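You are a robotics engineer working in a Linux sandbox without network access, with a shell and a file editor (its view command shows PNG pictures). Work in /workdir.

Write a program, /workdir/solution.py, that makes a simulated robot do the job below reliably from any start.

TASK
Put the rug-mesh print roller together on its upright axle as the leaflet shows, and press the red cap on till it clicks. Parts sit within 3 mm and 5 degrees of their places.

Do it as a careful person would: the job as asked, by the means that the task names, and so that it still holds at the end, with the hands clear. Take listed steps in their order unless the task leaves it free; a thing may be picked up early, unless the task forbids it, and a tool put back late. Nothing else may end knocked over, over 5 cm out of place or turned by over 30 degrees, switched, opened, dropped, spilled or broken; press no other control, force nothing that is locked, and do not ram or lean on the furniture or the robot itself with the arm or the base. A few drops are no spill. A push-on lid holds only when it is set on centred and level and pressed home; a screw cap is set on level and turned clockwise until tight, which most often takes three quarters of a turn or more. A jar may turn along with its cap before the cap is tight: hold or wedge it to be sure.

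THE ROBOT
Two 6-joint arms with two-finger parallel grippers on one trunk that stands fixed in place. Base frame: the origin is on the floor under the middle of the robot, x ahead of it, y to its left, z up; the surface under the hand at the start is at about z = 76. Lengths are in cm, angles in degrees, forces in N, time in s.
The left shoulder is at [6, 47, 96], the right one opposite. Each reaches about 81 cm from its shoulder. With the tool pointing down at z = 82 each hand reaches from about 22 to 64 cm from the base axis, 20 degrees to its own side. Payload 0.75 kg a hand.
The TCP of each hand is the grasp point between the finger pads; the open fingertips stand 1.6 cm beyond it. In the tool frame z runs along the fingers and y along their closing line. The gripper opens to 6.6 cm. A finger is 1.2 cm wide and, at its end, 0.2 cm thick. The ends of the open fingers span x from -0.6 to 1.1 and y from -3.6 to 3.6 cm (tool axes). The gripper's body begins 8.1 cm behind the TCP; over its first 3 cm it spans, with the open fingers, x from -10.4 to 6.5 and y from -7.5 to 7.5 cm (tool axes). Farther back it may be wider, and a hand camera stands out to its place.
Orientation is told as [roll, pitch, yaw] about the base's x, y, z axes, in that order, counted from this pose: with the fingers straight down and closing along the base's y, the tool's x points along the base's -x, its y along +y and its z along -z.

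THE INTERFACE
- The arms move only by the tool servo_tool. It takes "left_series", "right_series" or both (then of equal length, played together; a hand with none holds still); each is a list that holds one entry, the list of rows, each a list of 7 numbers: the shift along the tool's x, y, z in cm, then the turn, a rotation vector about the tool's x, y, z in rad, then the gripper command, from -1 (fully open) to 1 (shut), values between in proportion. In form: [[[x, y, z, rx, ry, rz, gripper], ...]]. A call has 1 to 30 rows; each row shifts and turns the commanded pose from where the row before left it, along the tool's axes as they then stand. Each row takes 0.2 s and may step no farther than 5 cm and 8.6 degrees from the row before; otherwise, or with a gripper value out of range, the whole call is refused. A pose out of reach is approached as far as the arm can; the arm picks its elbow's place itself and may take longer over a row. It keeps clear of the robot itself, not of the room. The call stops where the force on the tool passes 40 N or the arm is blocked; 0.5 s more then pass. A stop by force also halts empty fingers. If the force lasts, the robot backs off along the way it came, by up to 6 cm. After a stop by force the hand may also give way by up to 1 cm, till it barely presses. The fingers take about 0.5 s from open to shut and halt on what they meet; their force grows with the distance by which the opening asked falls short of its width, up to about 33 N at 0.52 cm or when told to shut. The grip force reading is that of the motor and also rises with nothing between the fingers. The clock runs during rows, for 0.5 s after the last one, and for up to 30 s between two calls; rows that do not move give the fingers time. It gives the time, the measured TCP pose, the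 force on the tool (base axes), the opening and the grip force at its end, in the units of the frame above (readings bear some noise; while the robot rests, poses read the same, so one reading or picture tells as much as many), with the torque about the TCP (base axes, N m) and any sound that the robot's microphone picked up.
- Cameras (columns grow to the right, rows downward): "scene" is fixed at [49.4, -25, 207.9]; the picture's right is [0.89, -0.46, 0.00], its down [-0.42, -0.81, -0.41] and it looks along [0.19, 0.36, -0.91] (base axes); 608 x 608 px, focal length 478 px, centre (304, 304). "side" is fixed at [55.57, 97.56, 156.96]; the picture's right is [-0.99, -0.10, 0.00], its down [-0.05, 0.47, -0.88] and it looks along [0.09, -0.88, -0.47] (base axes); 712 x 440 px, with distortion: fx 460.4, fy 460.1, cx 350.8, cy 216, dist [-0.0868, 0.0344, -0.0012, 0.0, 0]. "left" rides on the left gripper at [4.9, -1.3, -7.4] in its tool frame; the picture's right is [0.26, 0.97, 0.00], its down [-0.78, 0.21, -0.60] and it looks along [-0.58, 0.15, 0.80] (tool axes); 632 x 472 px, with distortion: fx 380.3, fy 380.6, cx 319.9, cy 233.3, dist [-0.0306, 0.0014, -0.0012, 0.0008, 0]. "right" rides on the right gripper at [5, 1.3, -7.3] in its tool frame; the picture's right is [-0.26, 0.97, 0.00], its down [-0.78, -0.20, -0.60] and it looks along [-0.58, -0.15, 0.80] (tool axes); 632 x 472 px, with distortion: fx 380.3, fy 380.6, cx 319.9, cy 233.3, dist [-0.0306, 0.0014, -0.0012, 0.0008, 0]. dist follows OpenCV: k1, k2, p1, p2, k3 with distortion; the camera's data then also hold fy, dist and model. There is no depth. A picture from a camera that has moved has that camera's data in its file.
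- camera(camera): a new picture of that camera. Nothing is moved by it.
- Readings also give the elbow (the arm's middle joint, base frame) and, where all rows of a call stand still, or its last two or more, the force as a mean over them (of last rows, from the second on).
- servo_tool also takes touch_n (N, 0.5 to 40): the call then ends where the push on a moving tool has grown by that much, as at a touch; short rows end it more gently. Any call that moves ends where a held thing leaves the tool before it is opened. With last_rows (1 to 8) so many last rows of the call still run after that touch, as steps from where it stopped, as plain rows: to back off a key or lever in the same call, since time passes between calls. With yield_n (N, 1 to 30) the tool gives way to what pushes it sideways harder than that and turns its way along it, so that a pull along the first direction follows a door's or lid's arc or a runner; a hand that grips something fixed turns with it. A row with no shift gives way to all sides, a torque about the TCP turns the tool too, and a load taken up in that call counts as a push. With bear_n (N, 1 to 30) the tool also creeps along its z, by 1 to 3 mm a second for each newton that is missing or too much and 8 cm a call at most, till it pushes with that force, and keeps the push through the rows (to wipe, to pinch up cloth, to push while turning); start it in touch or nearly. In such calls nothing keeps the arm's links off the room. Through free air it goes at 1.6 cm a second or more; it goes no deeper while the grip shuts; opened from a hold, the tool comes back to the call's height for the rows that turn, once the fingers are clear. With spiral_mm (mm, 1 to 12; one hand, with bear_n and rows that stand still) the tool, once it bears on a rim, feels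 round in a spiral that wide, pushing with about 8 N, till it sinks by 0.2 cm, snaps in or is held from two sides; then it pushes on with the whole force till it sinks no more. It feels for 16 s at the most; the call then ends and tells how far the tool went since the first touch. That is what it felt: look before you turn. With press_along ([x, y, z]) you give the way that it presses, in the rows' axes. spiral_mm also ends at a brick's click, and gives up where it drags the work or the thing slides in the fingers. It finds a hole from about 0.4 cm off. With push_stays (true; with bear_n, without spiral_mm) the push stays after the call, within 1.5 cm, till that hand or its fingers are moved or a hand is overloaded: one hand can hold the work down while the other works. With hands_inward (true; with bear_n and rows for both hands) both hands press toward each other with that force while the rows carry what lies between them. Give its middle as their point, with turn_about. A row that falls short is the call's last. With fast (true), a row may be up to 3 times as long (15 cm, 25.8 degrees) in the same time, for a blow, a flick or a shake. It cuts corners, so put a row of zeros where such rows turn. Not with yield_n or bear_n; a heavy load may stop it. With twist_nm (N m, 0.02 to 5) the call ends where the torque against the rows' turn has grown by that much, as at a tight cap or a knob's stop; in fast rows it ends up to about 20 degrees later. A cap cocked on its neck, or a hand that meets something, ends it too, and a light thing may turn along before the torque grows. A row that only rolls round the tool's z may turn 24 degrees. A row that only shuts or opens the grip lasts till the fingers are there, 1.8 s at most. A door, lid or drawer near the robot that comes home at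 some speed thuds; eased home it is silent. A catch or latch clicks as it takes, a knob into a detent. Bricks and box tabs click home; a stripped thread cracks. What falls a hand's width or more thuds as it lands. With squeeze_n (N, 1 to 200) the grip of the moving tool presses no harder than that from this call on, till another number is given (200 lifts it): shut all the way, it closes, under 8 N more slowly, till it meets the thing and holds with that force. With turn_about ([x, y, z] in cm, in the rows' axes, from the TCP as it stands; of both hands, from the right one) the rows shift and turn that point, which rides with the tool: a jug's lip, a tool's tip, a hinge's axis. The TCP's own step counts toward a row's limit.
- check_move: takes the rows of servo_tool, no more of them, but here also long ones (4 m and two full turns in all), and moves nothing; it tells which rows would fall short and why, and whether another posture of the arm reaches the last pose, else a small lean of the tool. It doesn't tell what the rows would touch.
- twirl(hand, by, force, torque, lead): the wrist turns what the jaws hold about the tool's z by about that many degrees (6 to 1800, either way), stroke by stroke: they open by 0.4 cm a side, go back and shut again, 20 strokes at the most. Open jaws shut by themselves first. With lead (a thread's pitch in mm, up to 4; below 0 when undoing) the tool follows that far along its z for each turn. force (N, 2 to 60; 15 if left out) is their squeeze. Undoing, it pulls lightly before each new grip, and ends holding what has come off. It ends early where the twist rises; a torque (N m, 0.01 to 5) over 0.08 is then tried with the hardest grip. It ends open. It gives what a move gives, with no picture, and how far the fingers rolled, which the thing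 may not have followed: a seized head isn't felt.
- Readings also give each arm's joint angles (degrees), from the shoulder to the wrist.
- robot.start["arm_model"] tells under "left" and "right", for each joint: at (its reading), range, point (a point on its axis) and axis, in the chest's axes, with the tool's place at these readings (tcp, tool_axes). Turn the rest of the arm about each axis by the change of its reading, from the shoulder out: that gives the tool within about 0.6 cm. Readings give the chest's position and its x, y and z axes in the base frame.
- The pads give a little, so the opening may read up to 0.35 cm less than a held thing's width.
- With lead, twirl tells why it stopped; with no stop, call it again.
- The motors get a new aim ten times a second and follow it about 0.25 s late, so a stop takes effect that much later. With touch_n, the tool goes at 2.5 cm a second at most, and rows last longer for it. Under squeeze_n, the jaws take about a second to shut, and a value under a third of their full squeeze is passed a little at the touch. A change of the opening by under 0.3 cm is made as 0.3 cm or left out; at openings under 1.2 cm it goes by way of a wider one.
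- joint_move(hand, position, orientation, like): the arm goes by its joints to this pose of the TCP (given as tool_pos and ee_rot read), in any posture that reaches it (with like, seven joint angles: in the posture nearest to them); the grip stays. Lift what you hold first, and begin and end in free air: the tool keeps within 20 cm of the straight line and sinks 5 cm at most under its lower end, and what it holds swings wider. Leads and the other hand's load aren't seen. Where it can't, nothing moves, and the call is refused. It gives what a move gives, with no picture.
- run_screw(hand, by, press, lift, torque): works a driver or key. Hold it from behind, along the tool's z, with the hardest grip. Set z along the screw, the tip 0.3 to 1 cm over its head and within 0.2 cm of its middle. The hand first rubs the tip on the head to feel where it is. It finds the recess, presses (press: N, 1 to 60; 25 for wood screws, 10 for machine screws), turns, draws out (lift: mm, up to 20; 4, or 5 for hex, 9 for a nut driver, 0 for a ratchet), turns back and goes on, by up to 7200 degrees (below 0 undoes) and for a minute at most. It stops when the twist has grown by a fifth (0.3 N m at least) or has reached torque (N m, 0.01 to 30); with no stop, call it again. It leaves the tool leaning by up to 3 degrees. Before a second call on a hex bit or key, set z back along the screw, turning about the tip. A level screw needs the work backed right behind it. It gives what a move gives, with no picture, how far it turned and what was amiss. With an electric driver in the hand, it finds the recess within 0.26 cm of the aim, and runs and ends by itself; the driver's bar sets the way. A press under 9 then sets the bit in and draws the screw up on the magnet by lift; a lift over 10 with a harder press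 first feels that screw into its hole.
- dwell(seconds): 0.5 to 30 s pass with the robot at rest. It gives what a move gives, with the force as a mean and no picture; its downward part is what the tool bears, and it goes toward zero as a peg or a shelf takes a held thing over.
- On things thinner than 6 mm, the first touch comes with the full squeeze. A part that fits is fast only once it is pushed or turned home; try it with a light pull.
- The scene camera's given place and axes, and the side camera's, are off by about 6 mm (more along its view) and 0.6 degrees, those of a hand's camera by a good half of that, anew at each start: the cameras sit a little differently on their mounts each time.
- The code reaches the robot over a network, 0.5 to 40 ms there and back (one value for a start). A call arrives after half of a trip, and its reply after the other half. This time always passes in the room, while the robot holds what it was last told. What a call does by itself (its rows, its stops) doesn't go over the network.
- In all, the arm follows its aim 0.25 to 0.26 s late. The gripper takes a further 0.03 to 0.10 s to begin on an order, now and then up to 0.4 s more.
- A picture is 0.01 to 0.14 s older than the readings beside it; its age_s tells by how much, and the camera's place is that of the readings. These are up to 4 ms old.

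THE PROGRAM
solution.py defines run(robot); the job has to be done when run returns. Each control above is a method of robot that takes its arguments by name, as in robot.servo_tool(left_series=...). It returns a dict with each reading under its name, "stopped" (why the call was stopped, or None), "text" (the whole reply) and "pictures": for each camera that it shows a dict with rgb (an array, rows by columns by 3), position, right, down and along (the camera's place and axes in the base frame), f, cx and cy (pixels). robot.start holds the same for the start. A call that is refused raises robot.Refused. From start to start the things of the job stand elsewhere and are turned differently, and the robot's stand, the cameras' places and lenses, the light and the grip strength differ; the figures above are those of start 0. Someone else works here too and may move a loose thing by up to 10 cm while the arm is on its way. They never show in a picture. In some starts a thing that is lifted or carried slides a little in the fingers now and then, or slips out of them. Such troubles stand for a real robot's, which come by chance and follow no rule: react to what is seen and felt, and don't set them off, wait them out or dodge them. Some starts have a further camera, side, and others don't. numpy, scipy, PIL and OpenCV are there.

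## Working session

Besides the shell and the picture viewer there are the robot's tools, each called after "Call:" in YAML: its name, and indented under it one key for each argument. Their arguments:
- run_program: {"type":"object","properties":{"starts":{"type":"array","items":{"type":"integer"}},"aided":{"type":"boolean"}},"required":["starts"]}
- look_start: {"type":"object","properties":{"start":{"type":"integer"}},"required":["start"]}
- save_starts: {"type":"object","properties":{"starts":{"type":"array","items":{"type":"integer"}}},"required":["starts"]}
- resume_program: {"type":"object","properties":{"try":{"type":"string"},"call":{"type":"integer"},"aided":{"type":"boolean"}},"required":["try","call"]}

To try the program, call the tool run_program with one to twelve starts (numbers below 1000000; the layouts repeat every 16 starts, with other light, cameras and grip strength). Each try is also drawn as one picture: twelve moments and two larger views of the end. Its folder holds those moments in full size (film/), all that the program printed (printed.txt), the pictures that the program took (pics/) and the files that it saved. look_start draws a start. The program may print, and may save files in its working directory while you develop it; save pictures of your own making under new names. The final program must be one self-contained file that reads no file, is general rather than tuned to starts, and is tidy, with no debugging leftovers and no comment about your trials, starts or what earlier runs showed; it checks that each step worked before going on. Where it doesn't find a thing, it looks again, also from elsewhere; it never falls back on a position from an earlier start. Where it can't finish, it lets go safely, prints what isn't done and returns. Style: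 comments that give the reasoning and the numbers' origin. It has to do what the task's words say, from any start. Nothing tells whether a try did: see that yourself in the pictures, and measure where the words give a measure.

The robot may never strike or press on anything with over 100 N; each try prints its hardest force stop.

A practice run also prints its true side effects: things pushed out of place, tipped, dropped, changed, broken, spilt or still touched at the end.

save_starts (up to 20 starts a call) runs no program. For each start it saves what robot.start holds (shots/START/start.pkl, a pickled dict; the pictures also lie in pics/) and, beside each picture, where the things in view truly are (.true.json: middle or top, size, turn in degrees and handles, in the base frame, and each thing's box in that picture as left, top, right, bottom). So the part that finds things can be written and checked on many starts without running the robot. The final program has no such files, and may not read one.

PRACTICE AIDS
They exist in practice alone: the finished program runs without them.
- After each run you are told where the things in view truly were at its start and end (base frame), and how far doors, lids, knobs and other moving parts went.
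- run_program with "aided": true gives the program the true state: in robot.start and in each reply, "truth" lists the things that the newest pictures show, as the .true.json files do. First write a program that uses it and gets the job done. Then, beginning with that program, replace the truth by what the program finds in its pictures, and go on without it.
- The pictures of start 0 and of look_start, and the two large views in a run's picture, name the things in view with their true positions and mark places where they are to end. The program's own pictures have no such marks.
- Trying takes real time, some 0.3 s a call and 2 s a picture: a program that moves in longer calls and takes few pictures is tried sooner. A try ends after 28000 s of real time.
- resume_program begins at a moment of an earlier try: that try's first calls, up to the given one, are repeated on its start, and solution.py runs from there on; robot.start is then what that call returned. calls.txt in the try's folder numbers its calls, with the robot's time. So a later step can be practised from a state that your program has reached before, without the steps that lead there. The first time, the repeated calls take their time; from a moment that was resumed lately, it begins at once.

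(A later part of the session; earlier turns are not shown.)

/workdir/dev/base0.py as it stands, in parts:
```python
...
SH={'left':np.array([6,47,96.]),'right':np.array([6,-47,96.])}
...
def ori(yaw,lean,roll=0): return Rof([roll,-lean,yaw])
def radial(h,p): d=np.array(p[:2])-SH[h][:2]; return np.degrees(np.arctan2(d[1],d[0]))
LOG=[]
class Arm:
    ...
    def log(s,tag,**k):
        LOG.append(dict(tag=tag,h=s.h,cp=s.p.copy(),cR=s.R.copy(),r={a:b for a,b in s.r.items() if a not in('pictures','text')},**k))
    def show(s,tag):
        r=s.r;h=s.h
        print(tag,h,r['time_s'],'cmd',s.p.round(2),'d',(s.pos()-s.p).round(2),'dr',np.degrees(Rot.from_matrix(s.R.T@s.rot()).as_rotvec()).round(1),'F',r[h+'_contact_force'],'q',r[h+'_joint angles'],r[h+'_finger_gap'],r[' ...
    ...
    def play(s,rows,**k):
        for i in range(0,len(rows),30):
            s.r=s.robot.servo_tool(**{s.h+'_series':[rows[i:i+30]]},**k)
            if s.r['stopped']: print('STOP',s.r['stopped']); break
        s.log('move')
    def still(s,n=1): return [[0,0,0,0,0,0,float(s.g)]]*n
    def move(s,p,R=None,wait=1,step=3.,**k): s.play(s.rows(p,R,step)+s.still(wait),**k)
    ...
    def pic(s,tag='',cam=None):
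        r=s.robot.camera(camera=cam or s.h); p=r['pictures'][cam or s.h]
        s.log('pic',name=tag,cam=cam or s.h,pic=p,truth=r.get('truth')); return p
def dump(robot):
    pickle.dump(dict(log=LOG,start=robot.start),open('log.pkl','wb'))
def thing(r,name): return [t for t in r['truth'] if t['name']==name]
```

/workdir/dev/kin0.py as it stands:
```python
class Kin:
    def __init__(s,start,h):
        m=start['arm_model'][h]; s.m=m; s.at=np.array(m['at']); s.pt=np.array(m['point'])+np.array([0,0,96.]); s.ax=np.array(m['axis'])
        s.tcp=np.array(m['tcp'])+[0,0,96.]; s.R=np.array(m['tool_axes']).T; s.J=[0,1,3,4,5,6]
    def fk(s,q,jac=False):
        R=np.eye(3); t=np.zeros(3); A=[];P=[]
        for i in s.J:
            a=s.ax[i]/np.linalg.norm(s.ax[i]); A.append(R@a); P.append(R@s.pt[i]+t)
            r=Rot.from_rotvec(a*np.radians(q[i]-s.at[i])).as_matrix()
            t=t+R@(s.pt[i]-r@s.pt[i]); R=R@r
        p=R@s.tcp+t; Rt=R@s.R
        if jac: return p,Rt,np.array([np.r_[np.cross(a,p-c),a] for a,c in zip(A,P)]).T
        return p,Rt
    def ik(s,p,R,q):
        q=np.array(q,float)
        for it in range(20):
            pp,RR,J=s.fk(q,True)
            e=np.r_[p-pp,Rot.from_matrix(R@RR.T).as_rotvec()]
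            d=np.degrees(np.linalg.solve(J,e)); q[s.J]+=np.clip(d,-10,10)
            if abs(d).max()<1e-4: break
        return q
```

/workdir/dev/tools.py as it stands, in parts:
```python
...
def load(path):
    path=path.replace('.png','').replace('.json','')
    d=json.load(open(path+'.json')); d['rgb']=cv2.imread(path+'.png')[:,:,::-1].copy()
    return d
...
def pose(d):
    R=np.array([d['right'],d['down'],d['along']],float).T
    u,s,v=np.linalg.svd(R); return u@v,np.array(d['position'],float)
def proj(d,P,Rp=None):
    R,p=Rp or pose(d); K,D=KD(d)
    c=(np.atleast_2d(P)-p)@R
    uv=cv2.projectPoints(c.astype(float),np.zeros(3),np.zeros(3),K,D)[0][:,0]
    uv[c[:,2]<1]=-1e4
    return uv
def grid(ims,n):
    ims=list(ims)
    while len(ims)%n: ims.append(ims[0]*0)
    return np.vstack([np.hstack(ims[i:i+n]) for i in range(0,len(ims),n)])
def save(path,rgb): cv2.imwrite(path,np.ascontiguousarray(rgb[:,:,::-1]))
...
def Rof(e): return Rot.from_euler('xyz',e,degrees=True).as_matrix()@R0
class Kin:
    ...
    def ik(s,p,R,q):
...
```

Call:
run_program:
  starts: [0]

```text
start 0: the program ran to its end; ended at 422 s after 374 calls; force stops 0; side effects: none; picture: runs/004_start0/film.png
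truly, at the start (base frame, cm): roller end disc middle [49.7, 19.9, 77.3], turned -86.0 degrees; wooden roller core middle [38.9, 2.5, 79.9], turned 146.0 degrees; mesh roller sleeve middle [35.7, 14.5, 79.9], turned 132.0 degrees; roller end disc middle [49.4, 1.6, 77.3], turned -95.0 degrees; red axle cap middle [46.1, -18.0, 77.6], turned 160.0 degrees; roller frame middle [44.0, 0.2, 82.0], turned -90.0 degrees; roller project board middle [41.5, 5.0, 79.5], turned -90.0 degrees
truly, at the end (base frame, cm): roller end disc middle [49.7, 19.9, 77.3], turned -86.0 degrees; wooden roller core middle [38.9, 2.5, 79.9], turned 146.0 degrees; mesh roller sleeve middle [35.7, 14.5, 79.9], turned 132.0 degrees; roller end disc middle [49.4, 1.6, 77.3], turned -95.0 degrees; red axle cap middle [46.1, -18.0, 77.6], turned 160.0 degrees; roller frame middle [44.0, 0.2, 82.0], turned -90.0 degrees; roller project board middle [41.5, 5.0, 79.5], turned -90.0 degrees; rug grip mesh middle [61.9, 32.6, 76.1], its own corners [[59.6, 35.9, 76.1], [58.5, 30.5, 76.1], [64.6, 29.2, 76.1], [65.7, 34.7, 76.1]], 100% lying open; journal page middle [74.9, 6.9, 76.1], its own corners [[62.0, 15.9, 76.1], [63.1, -2.3, 76.1], [87.3, -1.3, 76.1], [87.0, 16.9, 76.1]], 100% lying open; craft mat middle [75.3, 6.0, 76.0], its own corners [[55.0, 31.3, 76.0], [55.0, -19.2, 76.0], [95.6, -19.2, 76.0], [95.6, 31.2, 76.0]], 100% lying open; brayer middle [59.5, -38.1, 77.1], turned 86.0 degrees; brayer roller middle [60.0, -31.5, 77.5], turned to 0.3 degrees (shut 0.0, open 360.0); sponge middle [59.5, 44.0, 77.4]
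truly, parts that move: brayer roller turns from 0 (shut) to 360 (open) degrees: 0.3 at the start, 0.3 to 0.3 on the way, 0.3 at the end
```

```bash
cd /workdir; cat > tmp/t3.py <<'E'
import sys; sys.path.insert(0,'dev')
from tools import *
np.set_printoptions(linewidth=250,suppress=True,precision=2)
L=pickle.load(open('runs/004_start0/log.pkl','rb')); h='left';k=Kin(L['start'],h)
def qm(e): return k.ik(np.array(e['r'][h+'_tool_pos']),Rof(e['r'][h+'_ee_rot']),np.array(e['r'][h+'_joint angles']))
for j in (0,3,1,5):
    E=[e for e in L['log'] if e['tag']=='ramp%d'%j]; q0=E[-1]['qc']
    print(j,'cmd',np.array([e['qc'][j]-q0[j] for e in E])); print('  got',np.array([qm(e)[j]-q0[j] for e in E]))
    print('  others range',np.ptp([qm(e) for e in E],axis=0))
for t in ('dither','dither2'):
    E=[e for e in L['log'] if e['tag']==t]
    D=np.array([np.r_[(qm(e)-e['qc'])[k.J],np.array(e['r'][h+'_tool_pos'])-e['cp']] for e in E]); print(t,D.mean(0),D.std(0))
E=[e for e in L['log'] if e['tag']=='down']
D=np.array([np.array(e['r'][h+'_tool_pos'])-e['cp'] for e in E]).reshape(8,10,3)
for i in range(3): print(D[:,:,i])
E
python3 tmp/t3.py
```

```text
0 cmd [ 0.05  0.1   0.15  0.2   0.25  0.3   0.35  0.4   0.45  0.5   0.55  0.6   0.65  0.7   0.75  0.8   0.75  0.7   0.65  0.6   0.55  0.5   0.45  0.4   0.35  0.3   0.25  0.2   0.15  0.1   0.05  0.   -0.05 -0.1  -0.15 -0.2  -0.25 -0.3  -0.35 -0.4  -0.45
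 -0.5  -0.55 -0.6  -0.55 -0.5  -0.45 -0.4  -0.35 -0.3  -0.25 -0.2  -0.15 -0.1  -0.05  0.  ]
  got [ 0.41  0.4   0.39  0.39  0.38  0.38  0.37  0.38  0.38  0.38  0.38  0.36  0.39  0.39  0.43  0.42  0.44  0.43  0.43  0.46  0.46  0.46  0.47  0.46  0.43  0.42  0.45  0.44  0.44  0.45  0.39  0.25  0.17  0.15  0.02  0.02  0.01  0.01 -0.1  -0.12 -0.12
 -0.16 -0.19 -0.22 -0.26 -0.28 -0.3  -0.31 -0.31 -0.3  -0.29 -0.28 -0.28 -0.28 -0.23 -0.25]
  others range [0.77 0.31 0.   0.45 0.84 1.29 1.05]
3 cmd [ 0.1  0.2  0.3  0.4  0.5  0.6  0.7  0.8  0.9  1.   1.1  1.2  1.3  1.4  1.5  1.6  1.5  1.4  1.3  1.2  1.1  1.   0.9  0.8  0.7  0.6  0.5  0.4  0.3  0.2  0.1  0.  -0.1 -0.2 -0.3 -0.4 -0.5 -0.6 -0.7 -0.8 -0.9 -1.  -1.1 -1.2 -1.1 -1.  -0.9 -0.8 -0.7
 -0.6 -0.5 -0.4 -0.3 -0.2 -0.1  0. ]
  got [-0.05  0.14  0.17  0.19  0.24  0.78  0.88  0.92  0.95  0.96  0.97  0.96  1.07  0.99  1.08  1.27  1.3   1.26  1.35  1.27  1.3   1.24  1.24  0.93  0.92  0.81  0.67  0.63  0.62  0.62  0.65  0.48  0.46  0.26  0.13 -0.01 -0.41 -0.55 -0.57 -0.57 -0.49
 -0.59 -0.86 -0.82 -0.88 -0.85 -0.89 -0.71 -0.69 -0.78 -0.67 -0.58 -0.31 -0.35  0.   -0.08]
  others range [0.15 0.19 0.   2.24 0.52 1.09 0.58]
1 cmd [ 0.12  0.24  0.36  0.48  0.6   0.72  0.84  0.96  1.08  1.2   1.32  1.44  1.56  1.68  1.8   1.92  1.8   1.68  1.56  1.44  1.32  1.2   1.08  0.96  0.84  0.72  0.6   0.48  0.36  0.24  0.12  0.   -0.12 -0.24 -0.36 -0.48 -0.6  -0.72 -0.84 -0.96 -1.08
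 -1.2  -1.32 -1.44 -1.32 -1.2  -1.08 -0.96 -0.84 -0.72 -0.6  -0.48 -0.36 -0.24 -0.12  0.  ]
  got [ 0.08  0.09  0.36  0.35  0.42  0.39  0.72  0.76  0.76  0.77  0.97  1.1   1.16  1.33  1.57  1.62  1.64  1.64  1.65  1.7   1.7   1.66  1.65  1.64  1.63  1.61  1.61  1.5   1.49  1.33  1.19  1.18  0.98  0.9   0.83  0.88  0.35  0.31  0.26  0.28 -0.13
 -0.16 -0.19 -0.18 -0.18 -0.23 -0.25 -0.25 -0.26 -0.26 -0.25 -0.27 -0.27 -0.23 -0.22 -0.26]
  others range [0.08 1.97 0.   0.26 0.46 0.72 0.3 ]
5 cmd [ 0.1  0.2  0.3  0.4  0.5  0.6  0.7  0.8  0.9  1.   1.1  1.2  1.3  1.4  1.5  1.6  1.5  1.4  1.3  1.2  1.1  1.   0.9  0.8  0.7  0.6  0.5  0.4  0.3  0.2  0.1  0.  -0.1 -0.2 -0.3 -0.4 -0.5 -0.6 -0.7 -0.8 -0.9 -1.  -1.1 -1.2 -1.1 -1.  -0.9 -0.8 -0.7
 -0.6 -0.5 -0.4 -0.3 -0.2 -0.1  0. ]
  got [-0.25  0.65  0.66  0.66  0.65  0.65  0.74  0.74  0.72  1.06  1.03  0.99  0.97  1.65  1.61  1.62  1.62  1.64  1.73  1.75  0.98  0.97  0.94  0.92  0.93  1.04  0.85  0.85  0.97  0.23  0.21  0.21  0.21 -0.01 -0.03 -0.03 -0.02 -0.02 -0.01 -0.69 -0.57
 -0.72 -0.74 -0.84 -0.8  -0.82 -0.97 -0.88 -0.77 -0.78 -0.78 -0.8  -0.63 -0.03  0.05  0.06]
  others range [0.08 0.29 0.   0.21 0.57 2.72 0.23]
dither [-0.2   0.55 -0.05  0.46  0.06 -0.41  0.04  0.05 -0.47] [0.14 0.24 0.14 0.18 0.16 0.27 0.09 0.09 0.21]
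dither2 [-0.34  0.53  0.3   0.09 -0.36 -0.25  0.17  0.23 -0.61] [0.11 0.19 0.25 0.18 0.25 0.29 0.11 0.09 0.17]
[[ 0.1   0.25  0.27  0.28  0.21  0.27  0.27  0.33  0.26  0.28]
 [ 0.22  0.3   0.27  0.31  0.2   0.26  0.22  0.33  0.29  0.32]
 [-0.09  0.07  0.18  0.17  0.25  0.26  0.24  0.3   0.35  0.28]
 [ 0.3   0.28  0.32  0.32  0.3   0.4   0.34  0.35  0.38  0.35]
 [ 0.2   0.34  0.29  0.3   0.32  0.36  0.29  0.35  0.32  0.38]
 [ 0.3   0.35  0.33  0.4   0.35  0.38  0.39  0.33  0.23  0.26]
 [ 0.09  0.24  0.24  0.31  0.3   0.32  0.25  0.33  0.31  0.34]
 [ 0.19  0.27  0.32  0.34  0.29  0.3   0.27  0.35  0.29  0.33]]
[[ 0.09 -0.03 -0.03 -0.04  0.02 -0.04 -0.02 -0.08 -0.01 -0.01]
 [-0.01 -0.03 -0.04 -0.08  0.03  0.    0.04 -0.09 -0.04 -0.05]
 [ 0.33  0.18  0.08  0.06 -0.01 -0.02 -0.02 -0.05 -0.12 -0.06]
 [-0.01 -0.03 -0.06 -0.06 -0.03 -0.14 -0.08 -0.1  -0.11 -0.09]
 [ 0.07 -0.08 -0.03 -0.03 -0.08 -0.07 -0.03 -0.08 -0.06 -0.11]
 [-0.06 -0.09 -0.03 -0.1  -0.1  -0.13 -0.12 -0.04  0.03  0.  ]
 [ 0.17  0.05  0.02 -0.04 -0.02 -0.03  0.03 -0.02 -0.02 -0.05]
 [ 0.1   0.   -0.02 -0.07 -0.03 -0.02  0.03 -0.06 -0.02 -0.03]]
[[-0.94 -0.55 -0.22  0.08  0.21  0.39  0.41  0.34  0.33  0.28]
 [-0.79 -0.43 -0.24  0.1   0.11  0.38  0.45  0.38  0.36  0.32]
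 [-1.02 -0.43 -0.01  0.27  0.37  0.41  0.42  0.44  0.41  0.4 ]
 [-0.87 -0.58 -0.28 -0.07  0.14  0.36  0.47  0.43  0.4   0.36]
 [-0.84 -0.26 -0.15  0.11  0.43  0.55  0.51  0.44  0.44  0.48]
 [-0.56 -0.2  -0.04  0.28  0.44  0.58  0.48  0.56  0.56  0.46]
 [-0.93 -0.43 -0.1   0.21  0.5   0.56  0.49  0.56  0.66  0.55]
 [-0.61 -0.17  0.19  0.49  0.56  0.65  0.56  0.58  0.5   0.62]]
```

```bash
cd /workdir; cat >> dev/tools.py <<'E'
def plot(series,path,W=1500,h=150):
    im=np.full((h*len(series),W,3),255,np.uint8); cols=[(0,0,200),(200,0,0),(0,140,0),(150,0,150)]
    for i,(name,ys) in enumerate(series):
        lo=min(np.min(y) for y in ys);hi=max(np.max(y) for y in ys)+1e-6
        for c,y in zip(cols,ys):
            pts=np.c_[np.linspace(5,W-5,len(y)),i*h+h-8-(np.array(y)-lo)/(hi-lo)*(h-25)].astype(np.int32)
            cv2.polylines(im,[pts],False,c,1,cv2.LINE_AA)
        cv2.putText(im,'%s  %.2f..%.2f'%(name,lo,hi),(5,i*h+13),0,.45,(0,0,0),1); im[i*h]=150
    save(path,im)
E
cat > tmp/t3.py <<'E'
import sys; sys.path.insert(0,'dev')
from tools import *
L=pickle.load(open('runs/004_start0/log.pkl','rb')); h='left';k=Kin(L['start'],h)
E=[e for e in L['log'] if e['tag'].startswith('ramp')]
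Q=np.array([e['r'][h+'_joint angles'] for e in E]);C=np.array([e['qc'] for e in E]); QR=np.array([e['r']['right_joint angles'] for e in E])
plot([('j%d'%(j+1),[C[:,j],Q[:,j]]) for j in k.J]+[('idle arm',[QR[:,j]-QR[0,j] for j in (1,3,4,5)])],'tmp/a.png',h=130)
E
python3 tmp/t3.py
```

```text
(no output)
```

View /workdir/tmp/a.png

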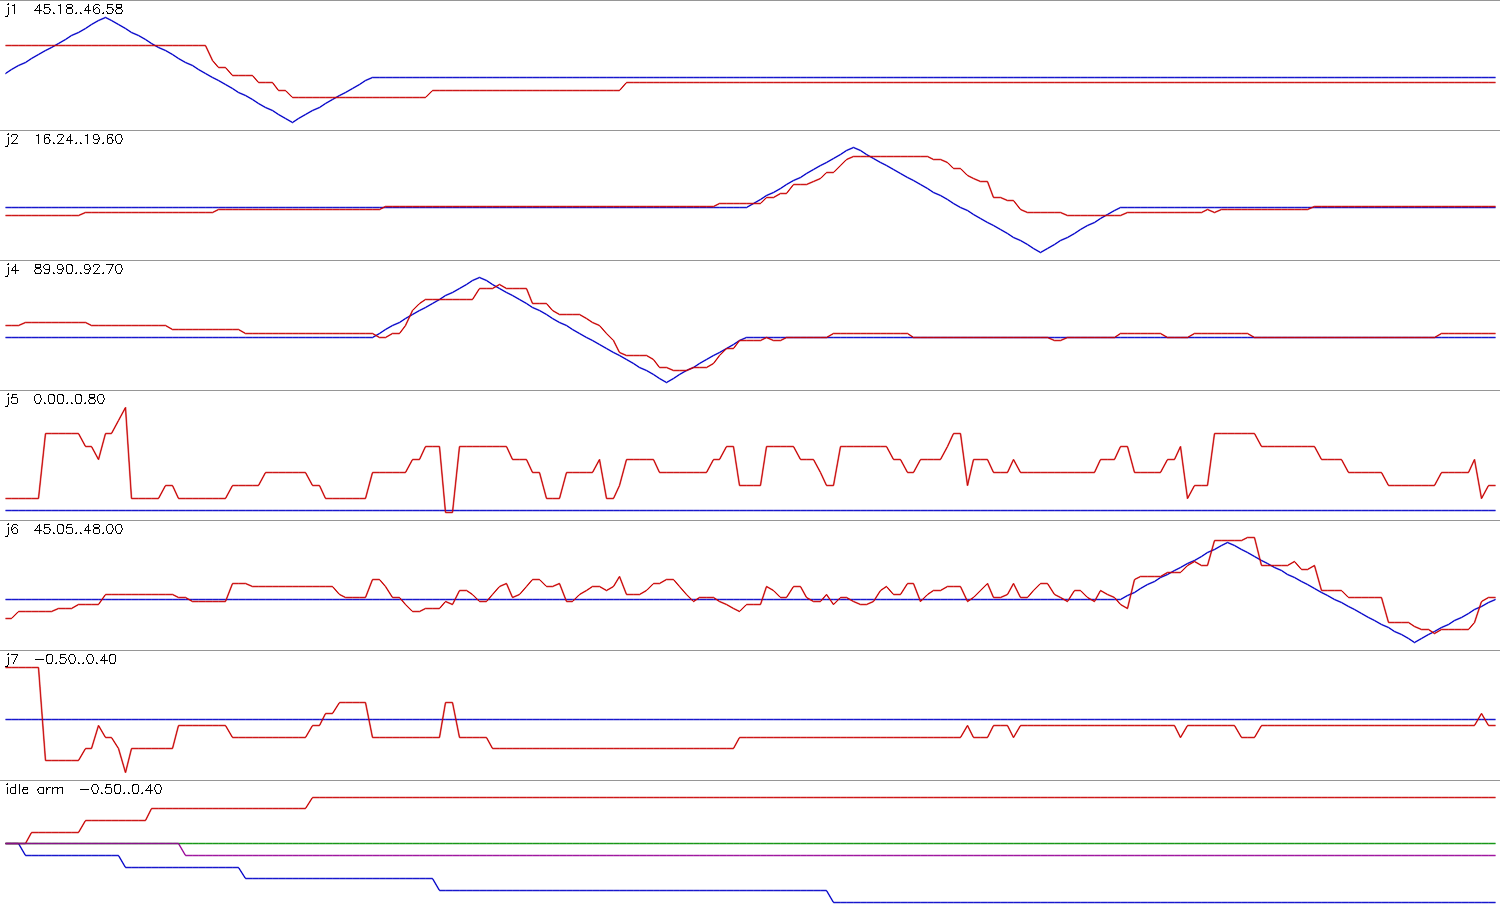

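```bash
cd /workdir; cat > dev/exp3.py <<'E'
def run(robot):
    A={h:Arm(robot,h) for h in SH}
    l,r=A['left'],A['right']
    r.move([30,-30,103],ori(60,20)); r.move([32,-14,97],ori(90,55)); r.show('r')
    for yaw,g in ((0,-1),(-45,-1),(-90,-1),(-90,0),(-90,1),(-150,-1)):
        l.g=g; l.move([32,12,93],ori(yaw,0),wait=3); l.show('l'); l.pic('g','right')
        if yaw==-90: l.pic('own')
    l.g=-1; l.move([32,12,100],ori(-45,0))
    for g in (-.2,.2,.5):
        l.g=g; l.play(l.still(4)); l.show('g'); l.pic('own')
    dump(robot)
E
cat dev/base0.py dev/kin0.py dev/exp3.py > solution.py
```

```text
(no output)
```

Call:
run_program:
  starts: [9]
  aided: true

```text
start 9: the program ran to its end; ended at 27 s after 24 calls; force stops 0; side effects: none; picture: runs/005_start9/film.png
truly, at the start (base frame, cm): roller end disc middle [50.1, 19.6, 77.3], turned 21.0 degrees; wooden roller core middle [35.6, 9.0, 79.9], turned 82.0 degrees; mesh roller sleeve middle [40.3, 17.9, 79.9], turned -179.0 degrees; roller end disc middle [49.1, -6.3, 77.3], turned -68.0 degrees; red axle cap middle [42.3, -20.9, 76.7], turned 126.0 degrees; roller frame middle [44.0, 0.2, 82.0], turned -90.0 degrees; roller project board middle [41.5, 5.0, 79.5], turned -90.0 degrees
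truly, at the end (base frame, cm): roller end disc middle [50.1, 19.6, 77.3], turned 21.0 degrees; wooden roller core middle [35.6, 9.0, 79.9], turned 82.0 degrees; mesh roller sleeve middle [40.3, 17.9, 79.9], turned -179.0 degrees; roller end disc middle [49.1, -6.3, 77.3], turned -68.0 degrees; red axle cap middle [42.3, -20.9, 76.7], turned 126.0 degrees; roller frame middle [44.0, 0.2, 82.0], turned -90.0 degrees; roller project board middle [41.5, 5.0, 79.5], turned -90.0 degrees; brayer roller middle [60.0, -31.5, 77.5], turned to 0.3 degrees (shut 0.0, open 360.0); brayer middle [59.5, -38.1, 77.1], turned 86.0 degrees; rug grip mesh middle [61.9, 32.6, 76.1], its own corners [[59.6, 35.9, 76.1], [58.5, 30.5, 76.1], [64.6, 29.2, 76.1], [65.7, 34.7, 76.1]], 100% lying open
truly, parts that move: brayer roller turns from 0 (shut) to 360 (open) degrees: 0.3 at the start, 0.3 to 0.3 on the way, 0.3 at the end
r right 4.9 cmd [ 32. -14.  97.] d [-0.13 -0.32  0.04] dr [-0.  -0.   0.4] F [-5.6, -4.2, 0.8] q [32.3, 0.4, 0.0, 125.1, 72.9, 46.4, -107.8] 6.59 None
l left 7.3 cmd [32. 12. 93.] d [-0.14 -0.37  0.52] dr [ 0.7 -0.2 -0.1] F [0.5, -0.5, 3.7] q [53.7, 18.1, 0.0, 89.6, 0.3, 71.5, 53.7] 6.59 None
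l left 9.8 cmd [32. 12. 93.] d [-0.09 -0.25  0.4 ] dr [ 0.3 -0.5 -0.2] F [0.7, -1.8, 3.3] q [53.6, 18.2, 0.0, 89.8, 0.2, 71.5, 8.7] 6.59 None
l left 12.4 cmd [32. 12. 93.] d [-0.12 -0.22  0.19] dr [ 0.  -0.3 -0. ] F [-1.8, 0.0, 1.1] q [53.6, 18.4, 0.0, 89.8, 0.2, 71.5, -36.5] 6.59 None
l left 14.0 cmd [32. 12. 93.] d [-0.16 -0.12  0.16] dr [ 0.2 -0.1  0. ] F [-4.4, 5.1, 0.0] q [53.6, 18.5, 0.0, 89.8, 0.2, 71.7, -36.5] 3.3 None
l left 15.7 cmd [32. 12. 93.] d [-0.05 -0.2   0.1 ] dr [-0.1 -0.4 -0. ] F [0.4, -0.5, 0.4] q [53.6, 18.5, 0.0, 90.0, 0.1, 71.2, -36.5] 0.0 None
l left 18.7 cmd [32. 12. 93.] d [-0.07 -0.19  0.07] dr [-0.3 -0.1 -0. ] F [2.8, -4.5, 1.4] q [53.6, 18.5, 0.0, 90.0, 0.1, 71.2, -96.6] 6.59 None
g left 24.2 cmd [ 32.  12. 100.] d [-0.16  0.02 -0.72] dr [-0.2  1.3  0.2] F [-1.8, 2.5, -5.1] q [53.5, 16.5, 0.0, 80.9, 0.0, 84.0, 8.2] 3.99 None
g left 25.8 cmd [ 32.  12. 100.] d [-0.13 -0.02 -0.68] dr [-0.1  1.1  0.2] F [1.2, -2.2, -2.5] q [53.5, 16.4, 0.0, 80.8, 0.0, 83.9, 8.2] 2.6 None
g left 27.4 cmd [ 32.  12. 100.] d [-0.08 -0.04 -0.65] dr [-0.1  1.   0.2] F [3.3, -4.0, -1.4] q [53.5, 16.4, 0.0, 80.8, 0.0, 83.8, 8.2] 1.7 None
```

```bash
cd /workdir; cat > tmp/t4.py <<'E'
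import sys; sys.path.insert(0,'dev')
from tools import *
L=pickle.load(open('runs/005_start9/log.pkl','rb'))
E=[e for e in L['log'] if e['tag']=='pic' and e['name']=='g']
out=[]
for e in [E[0],E[2],E[4],E[5]]:
    d=e['pic']; Rt=Rof(e['r']['left_ee_rot']); p=np.array(e['r']['left_tool_pos']); R,c=pose(d)
    # rectify onto the plane y=12 (through the TCP), 16 px per cm
    s=22; X,Z=np.meshgrid(np.arange(-15*s,15*s)/s,np.arange(22*s,-5*s,-1)/s)
    P=np.c_[p[0]+X.ravel(),0*X.ravel()+p[1],p[2]+Z.ravel()]
    uv=proj(d,P).reshape(*X.shape,2).astype(np.float32)
    im=cv2.remap(d['rgb'],uv[...,0],uv[...,1],cv2.INTER_CUBIC); im=(255*(im/255.)**.5).astype(np.uint8)
    for k in range(0,im.shape[0],s*2):
        for j in range(s,im.shape[1],s*2): cv2.circle(im,(j,k),1,(255,0,0),-1)
    cv2.circle(im,(15*s,22*s),4,(0,255,0),1)
    out.append(im)
save('tmp/a.png',grid(out,2))
E
python3 tmp/t4.py
```

```text
(no output)
```

View /workdir/tmp/a.png

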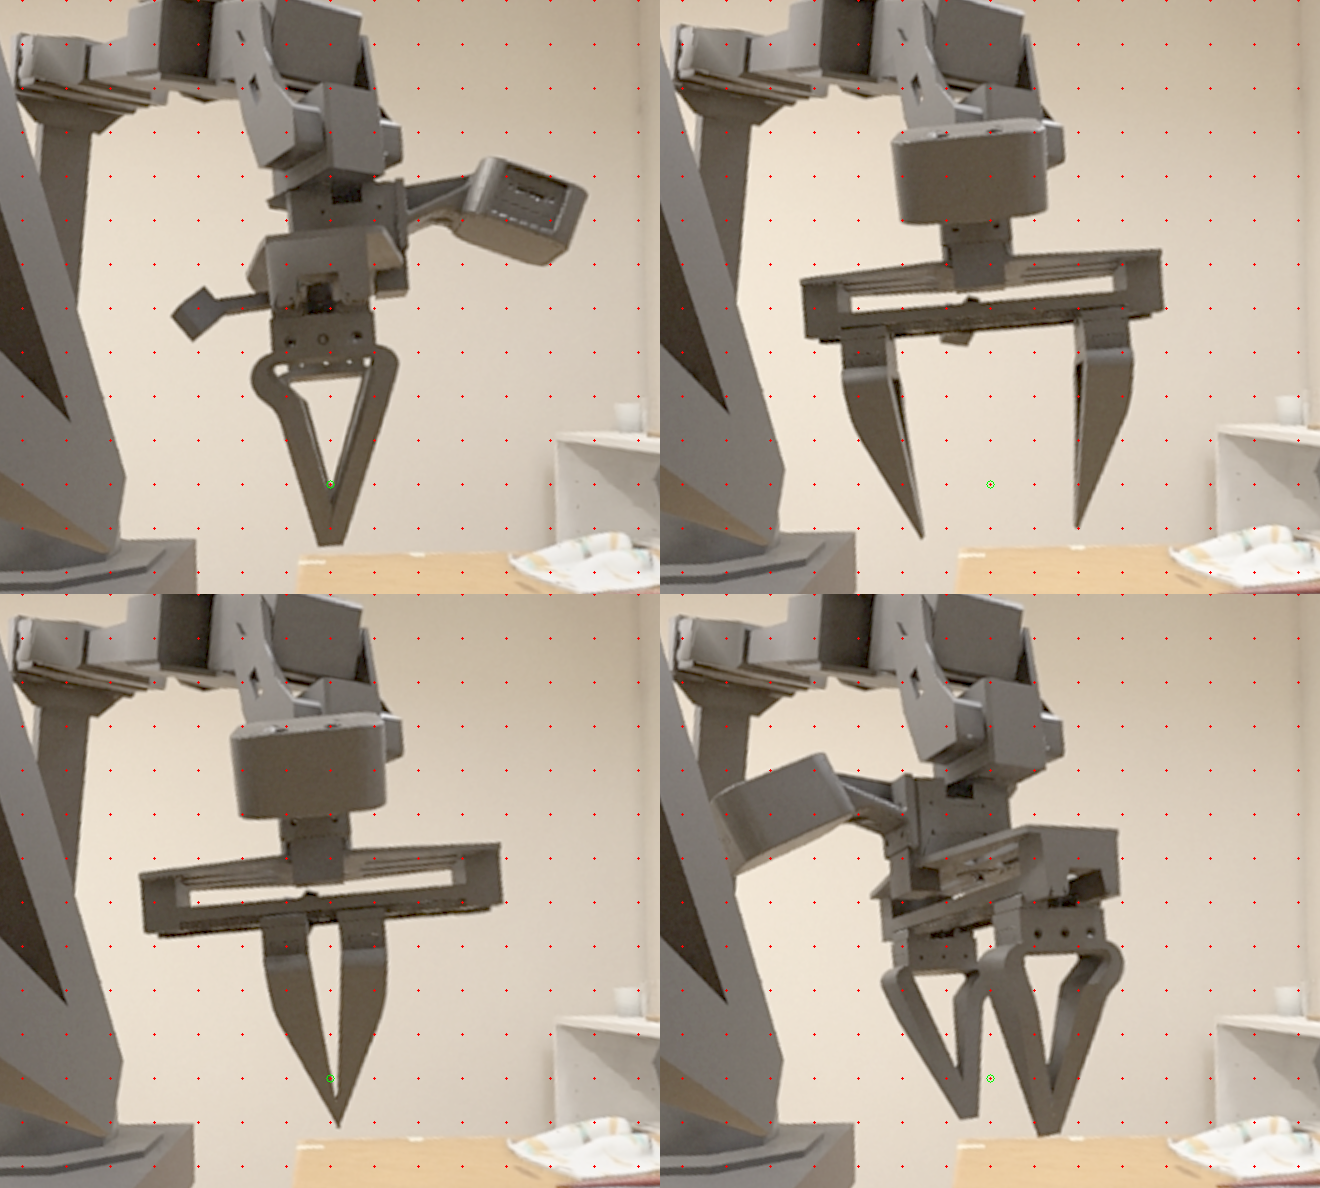

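```bash
cd /workdir; cat > dev/exp4.py <<'E'
def aim(h,T,yaw,lean,D):
    R=ori(yaw,lean); s=1 if h=='left' else -1
    cam=np.array([4.9,-1.3*s,-7.4]); d=np.array([-.39,.1*s,.92]); d/=np.linalg.norm(d)
    return np.array(T)-R@(cam+D*d),R
def wrist(h,p,R): return np.linalg.norm(p-20*R[:,2]-SH[h])
def survey(h,b):
    s=1 if h=='left' else -1; out=[]
    ax=np.array([b[0]+2.5,b[1]+3.6,83])
    for dx,dy,yaw,lean,D in [(0,16,0,-5,33),(0,12,-45,-15,29),(0,6,-55,5,38),(0,10,-95,5,34),(-2,0,-5,20,33)]:
        out.append(aim(h,[b[0]+dx,b[1]+s*dy,77],s*yaw,lean,D))
    return out
def run(robot):
    A={h:Arm(robot,h) for h in SH}
    b=np.array(thing(robot.start,'roller project board')[0]['centre']); ax=np.array([b[0]+2.5,b[1]+3.6,87.3])
    parts=[t for t in robot.start['truth'] if t['name'] in('roller end disc','wooden roller core','mesh roller sleeve','red axle cap')]
    for h,sg in (('right',-1),('left',1)):
        A[h].move([26,sg*38,103],ori(-sg*25,0),step=4.5,wait=0)
    A['left'].pic('scene','scene')
    main=min(SH,key=lambda h:np.linalg.norm((ax-SH[h])[:2]))
    for h,sg in (('left',1),('right',-1)):
        a=A[h]
        for p,R in survey(h,b):
            if wrist(h,p,R)>59.5: print('far',h,p); continue
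            a.move(p,R,step=4.5); a.pic('survey')
        if h==main:
            for dy,lean,D in ((-25,15,21),(25,15,21),(0,22,17)):
                p,R=aim(h,ax-[0,0,3],radial(h,ax)+dy,lean,D); a.move(p,R,step=4.5); a.pic('axle')
        for t in parts:
            c=np.array(t['centre'])
            if min(SH,key=lambda h:np.linalg.norm((c-SH[h])[:2]))!=h: continue
            p,R=aim(h,c,radial(h,c),5,23.5); 
            a.move(p,R,step=4.5); a.pic('part '+t['name'])
        a.move([26,sg*38,103],ori(-sg*25,0),step=4.5,wait=0)
    for e in LOG:
        if 'pic' in e:
            import cv2
            e['pic']=dict(e['pic'])
    dump(robot)
E
cat dev/base0.py dev/kin0.py dev/exp4.py > solution.py
python3 - <<'E'
import sys; sys.path.insert(0,'/workdir')
from solution import *
for b in ([41.5,5],[41.5,-5],[36.5,0],[46.5,10]):
    ax=np.array([b[0]+2.5,b[1]+3.6,87.3])
    for h in SH:
        print(h,[(p.round(0).tolist(),round(wrist(h,p,R))) for p,R in survey(h,b)+[aim(h,ax-[0,0,3],radial(h,ax)+dy,lean,D) for dy,lean,D in ((-25,15,21),(0,22,17))]+[aim(h,[40,0,77],radial(h,[40,0]),5,23.5)]])
E
df -h /workdir | tail -1; du -sh runs
```

```text
left [([36.0, 19.0, 100.0], 49), ([40.0, 17.0, 97.0], 54), ([32.0, 20.0, 103.0], 46), ([40.0, 25.0, 100.0], 46), ([24.0, 4.0, 96.0], 47), ([41.0, 14.0, 95.0], 47), ([40.0, 12.0, 91.0], 44), ([36.0, 4.0, 91.0], 53)]
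right [([36.0, -9.0, 100.0], 55), ([40.0, -7.0, 97.0], 61), ([32.0, -10.0, 103.0], 52), ([40.0, -15.0, 100.0], 51), ([24.0, 6.0, 96.0], 56), ([38.0, 6.0, 95.0], 60), ([41.0, 5.0, 91.0], 57), ([36.0, -4.0, 91.0], 53)]
left [([36.0, 9.0, 100.0], 55), ([40.0, 7.0, 97.0], 61), ([32.0, 10.0, 103.0], 52), ([40.0, 15.0, 100.0], 51), ([24.0, -6.0, 96.0], 56), ([42.0, 4.0, 95.0], 54), ([41.0, 2.0, 91.0], 51), ([36.0, 4.0, 91.0], 53)]
right [([36.0, -19.0, 100.0], 49), ([40.0, -17.0, 97.0], 54), ([32.0, -20.0, 103.0], 46), ([40.0, -25.0, 100.0], 46), ([24.0, -4.0, 96.0], 47), ([38.0, -3.0, 95.0], 53), ([41.0, -5.0, 91.0], 49), ([36.0, -4.0, 91.0], 53)]
left [([31.0, 14.0, 100.0], 49), ([35.0, 12.0, 97.0], 55), ([27.0, 15.0, 103.0], 46), ([35.0, 20.0, 100.0], 45), ([19.0, -1.0, 96.0], 51), ([37.0, 9.0, 95.0], 48), ([36.0, 7.0, 91.0], 45), ([36.0, 4.0, 91.0], 53)]
right [([31.0, -14.0, 100.0], 49), ([35.0, -12.0, 97.0], 55), ([27.0, -15.0, 103.0], 46), ([35.0, -20.0, 100.0], 45), ([19.0, 1.0, 96.0], 51), ([33.0, 1.0, 95.0], 54), ([36.0, -0.0, 91.0], 50), ([36.0, -4.0, 91.0], 53)]
left [([41.0, 24.0, 100.0], 49), ([45.0, 22.0, 97.0], 55), ([37.0, 25.0, 103.0], 46), ([45.0, 30.0, 100.0], 48), ([29.0, 9.0, 96.0], 45), ([45.0, 19.0, 95.0], 48), ([45.0, 16.0, 91.0], 45), ([36.0, 4.0, 91.0], 53)]
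right [([41.0, -4.0, 100.0], 61), ([45.0, -2.0, 97.0], 68), ([37.0, -5.0, 103.0], 58), ([45.0, -10.0, 100.0], 58), ([29.0, 11.0, 96.0], 62), ([43.0, 11.0, 95.0], 67), ([46.0, 10.0, 91.0], 64), ([36.0, -4.0, 91.0], 53)]
/dev/vda        252G  1.7G   80G   2% /
176M	runs
```

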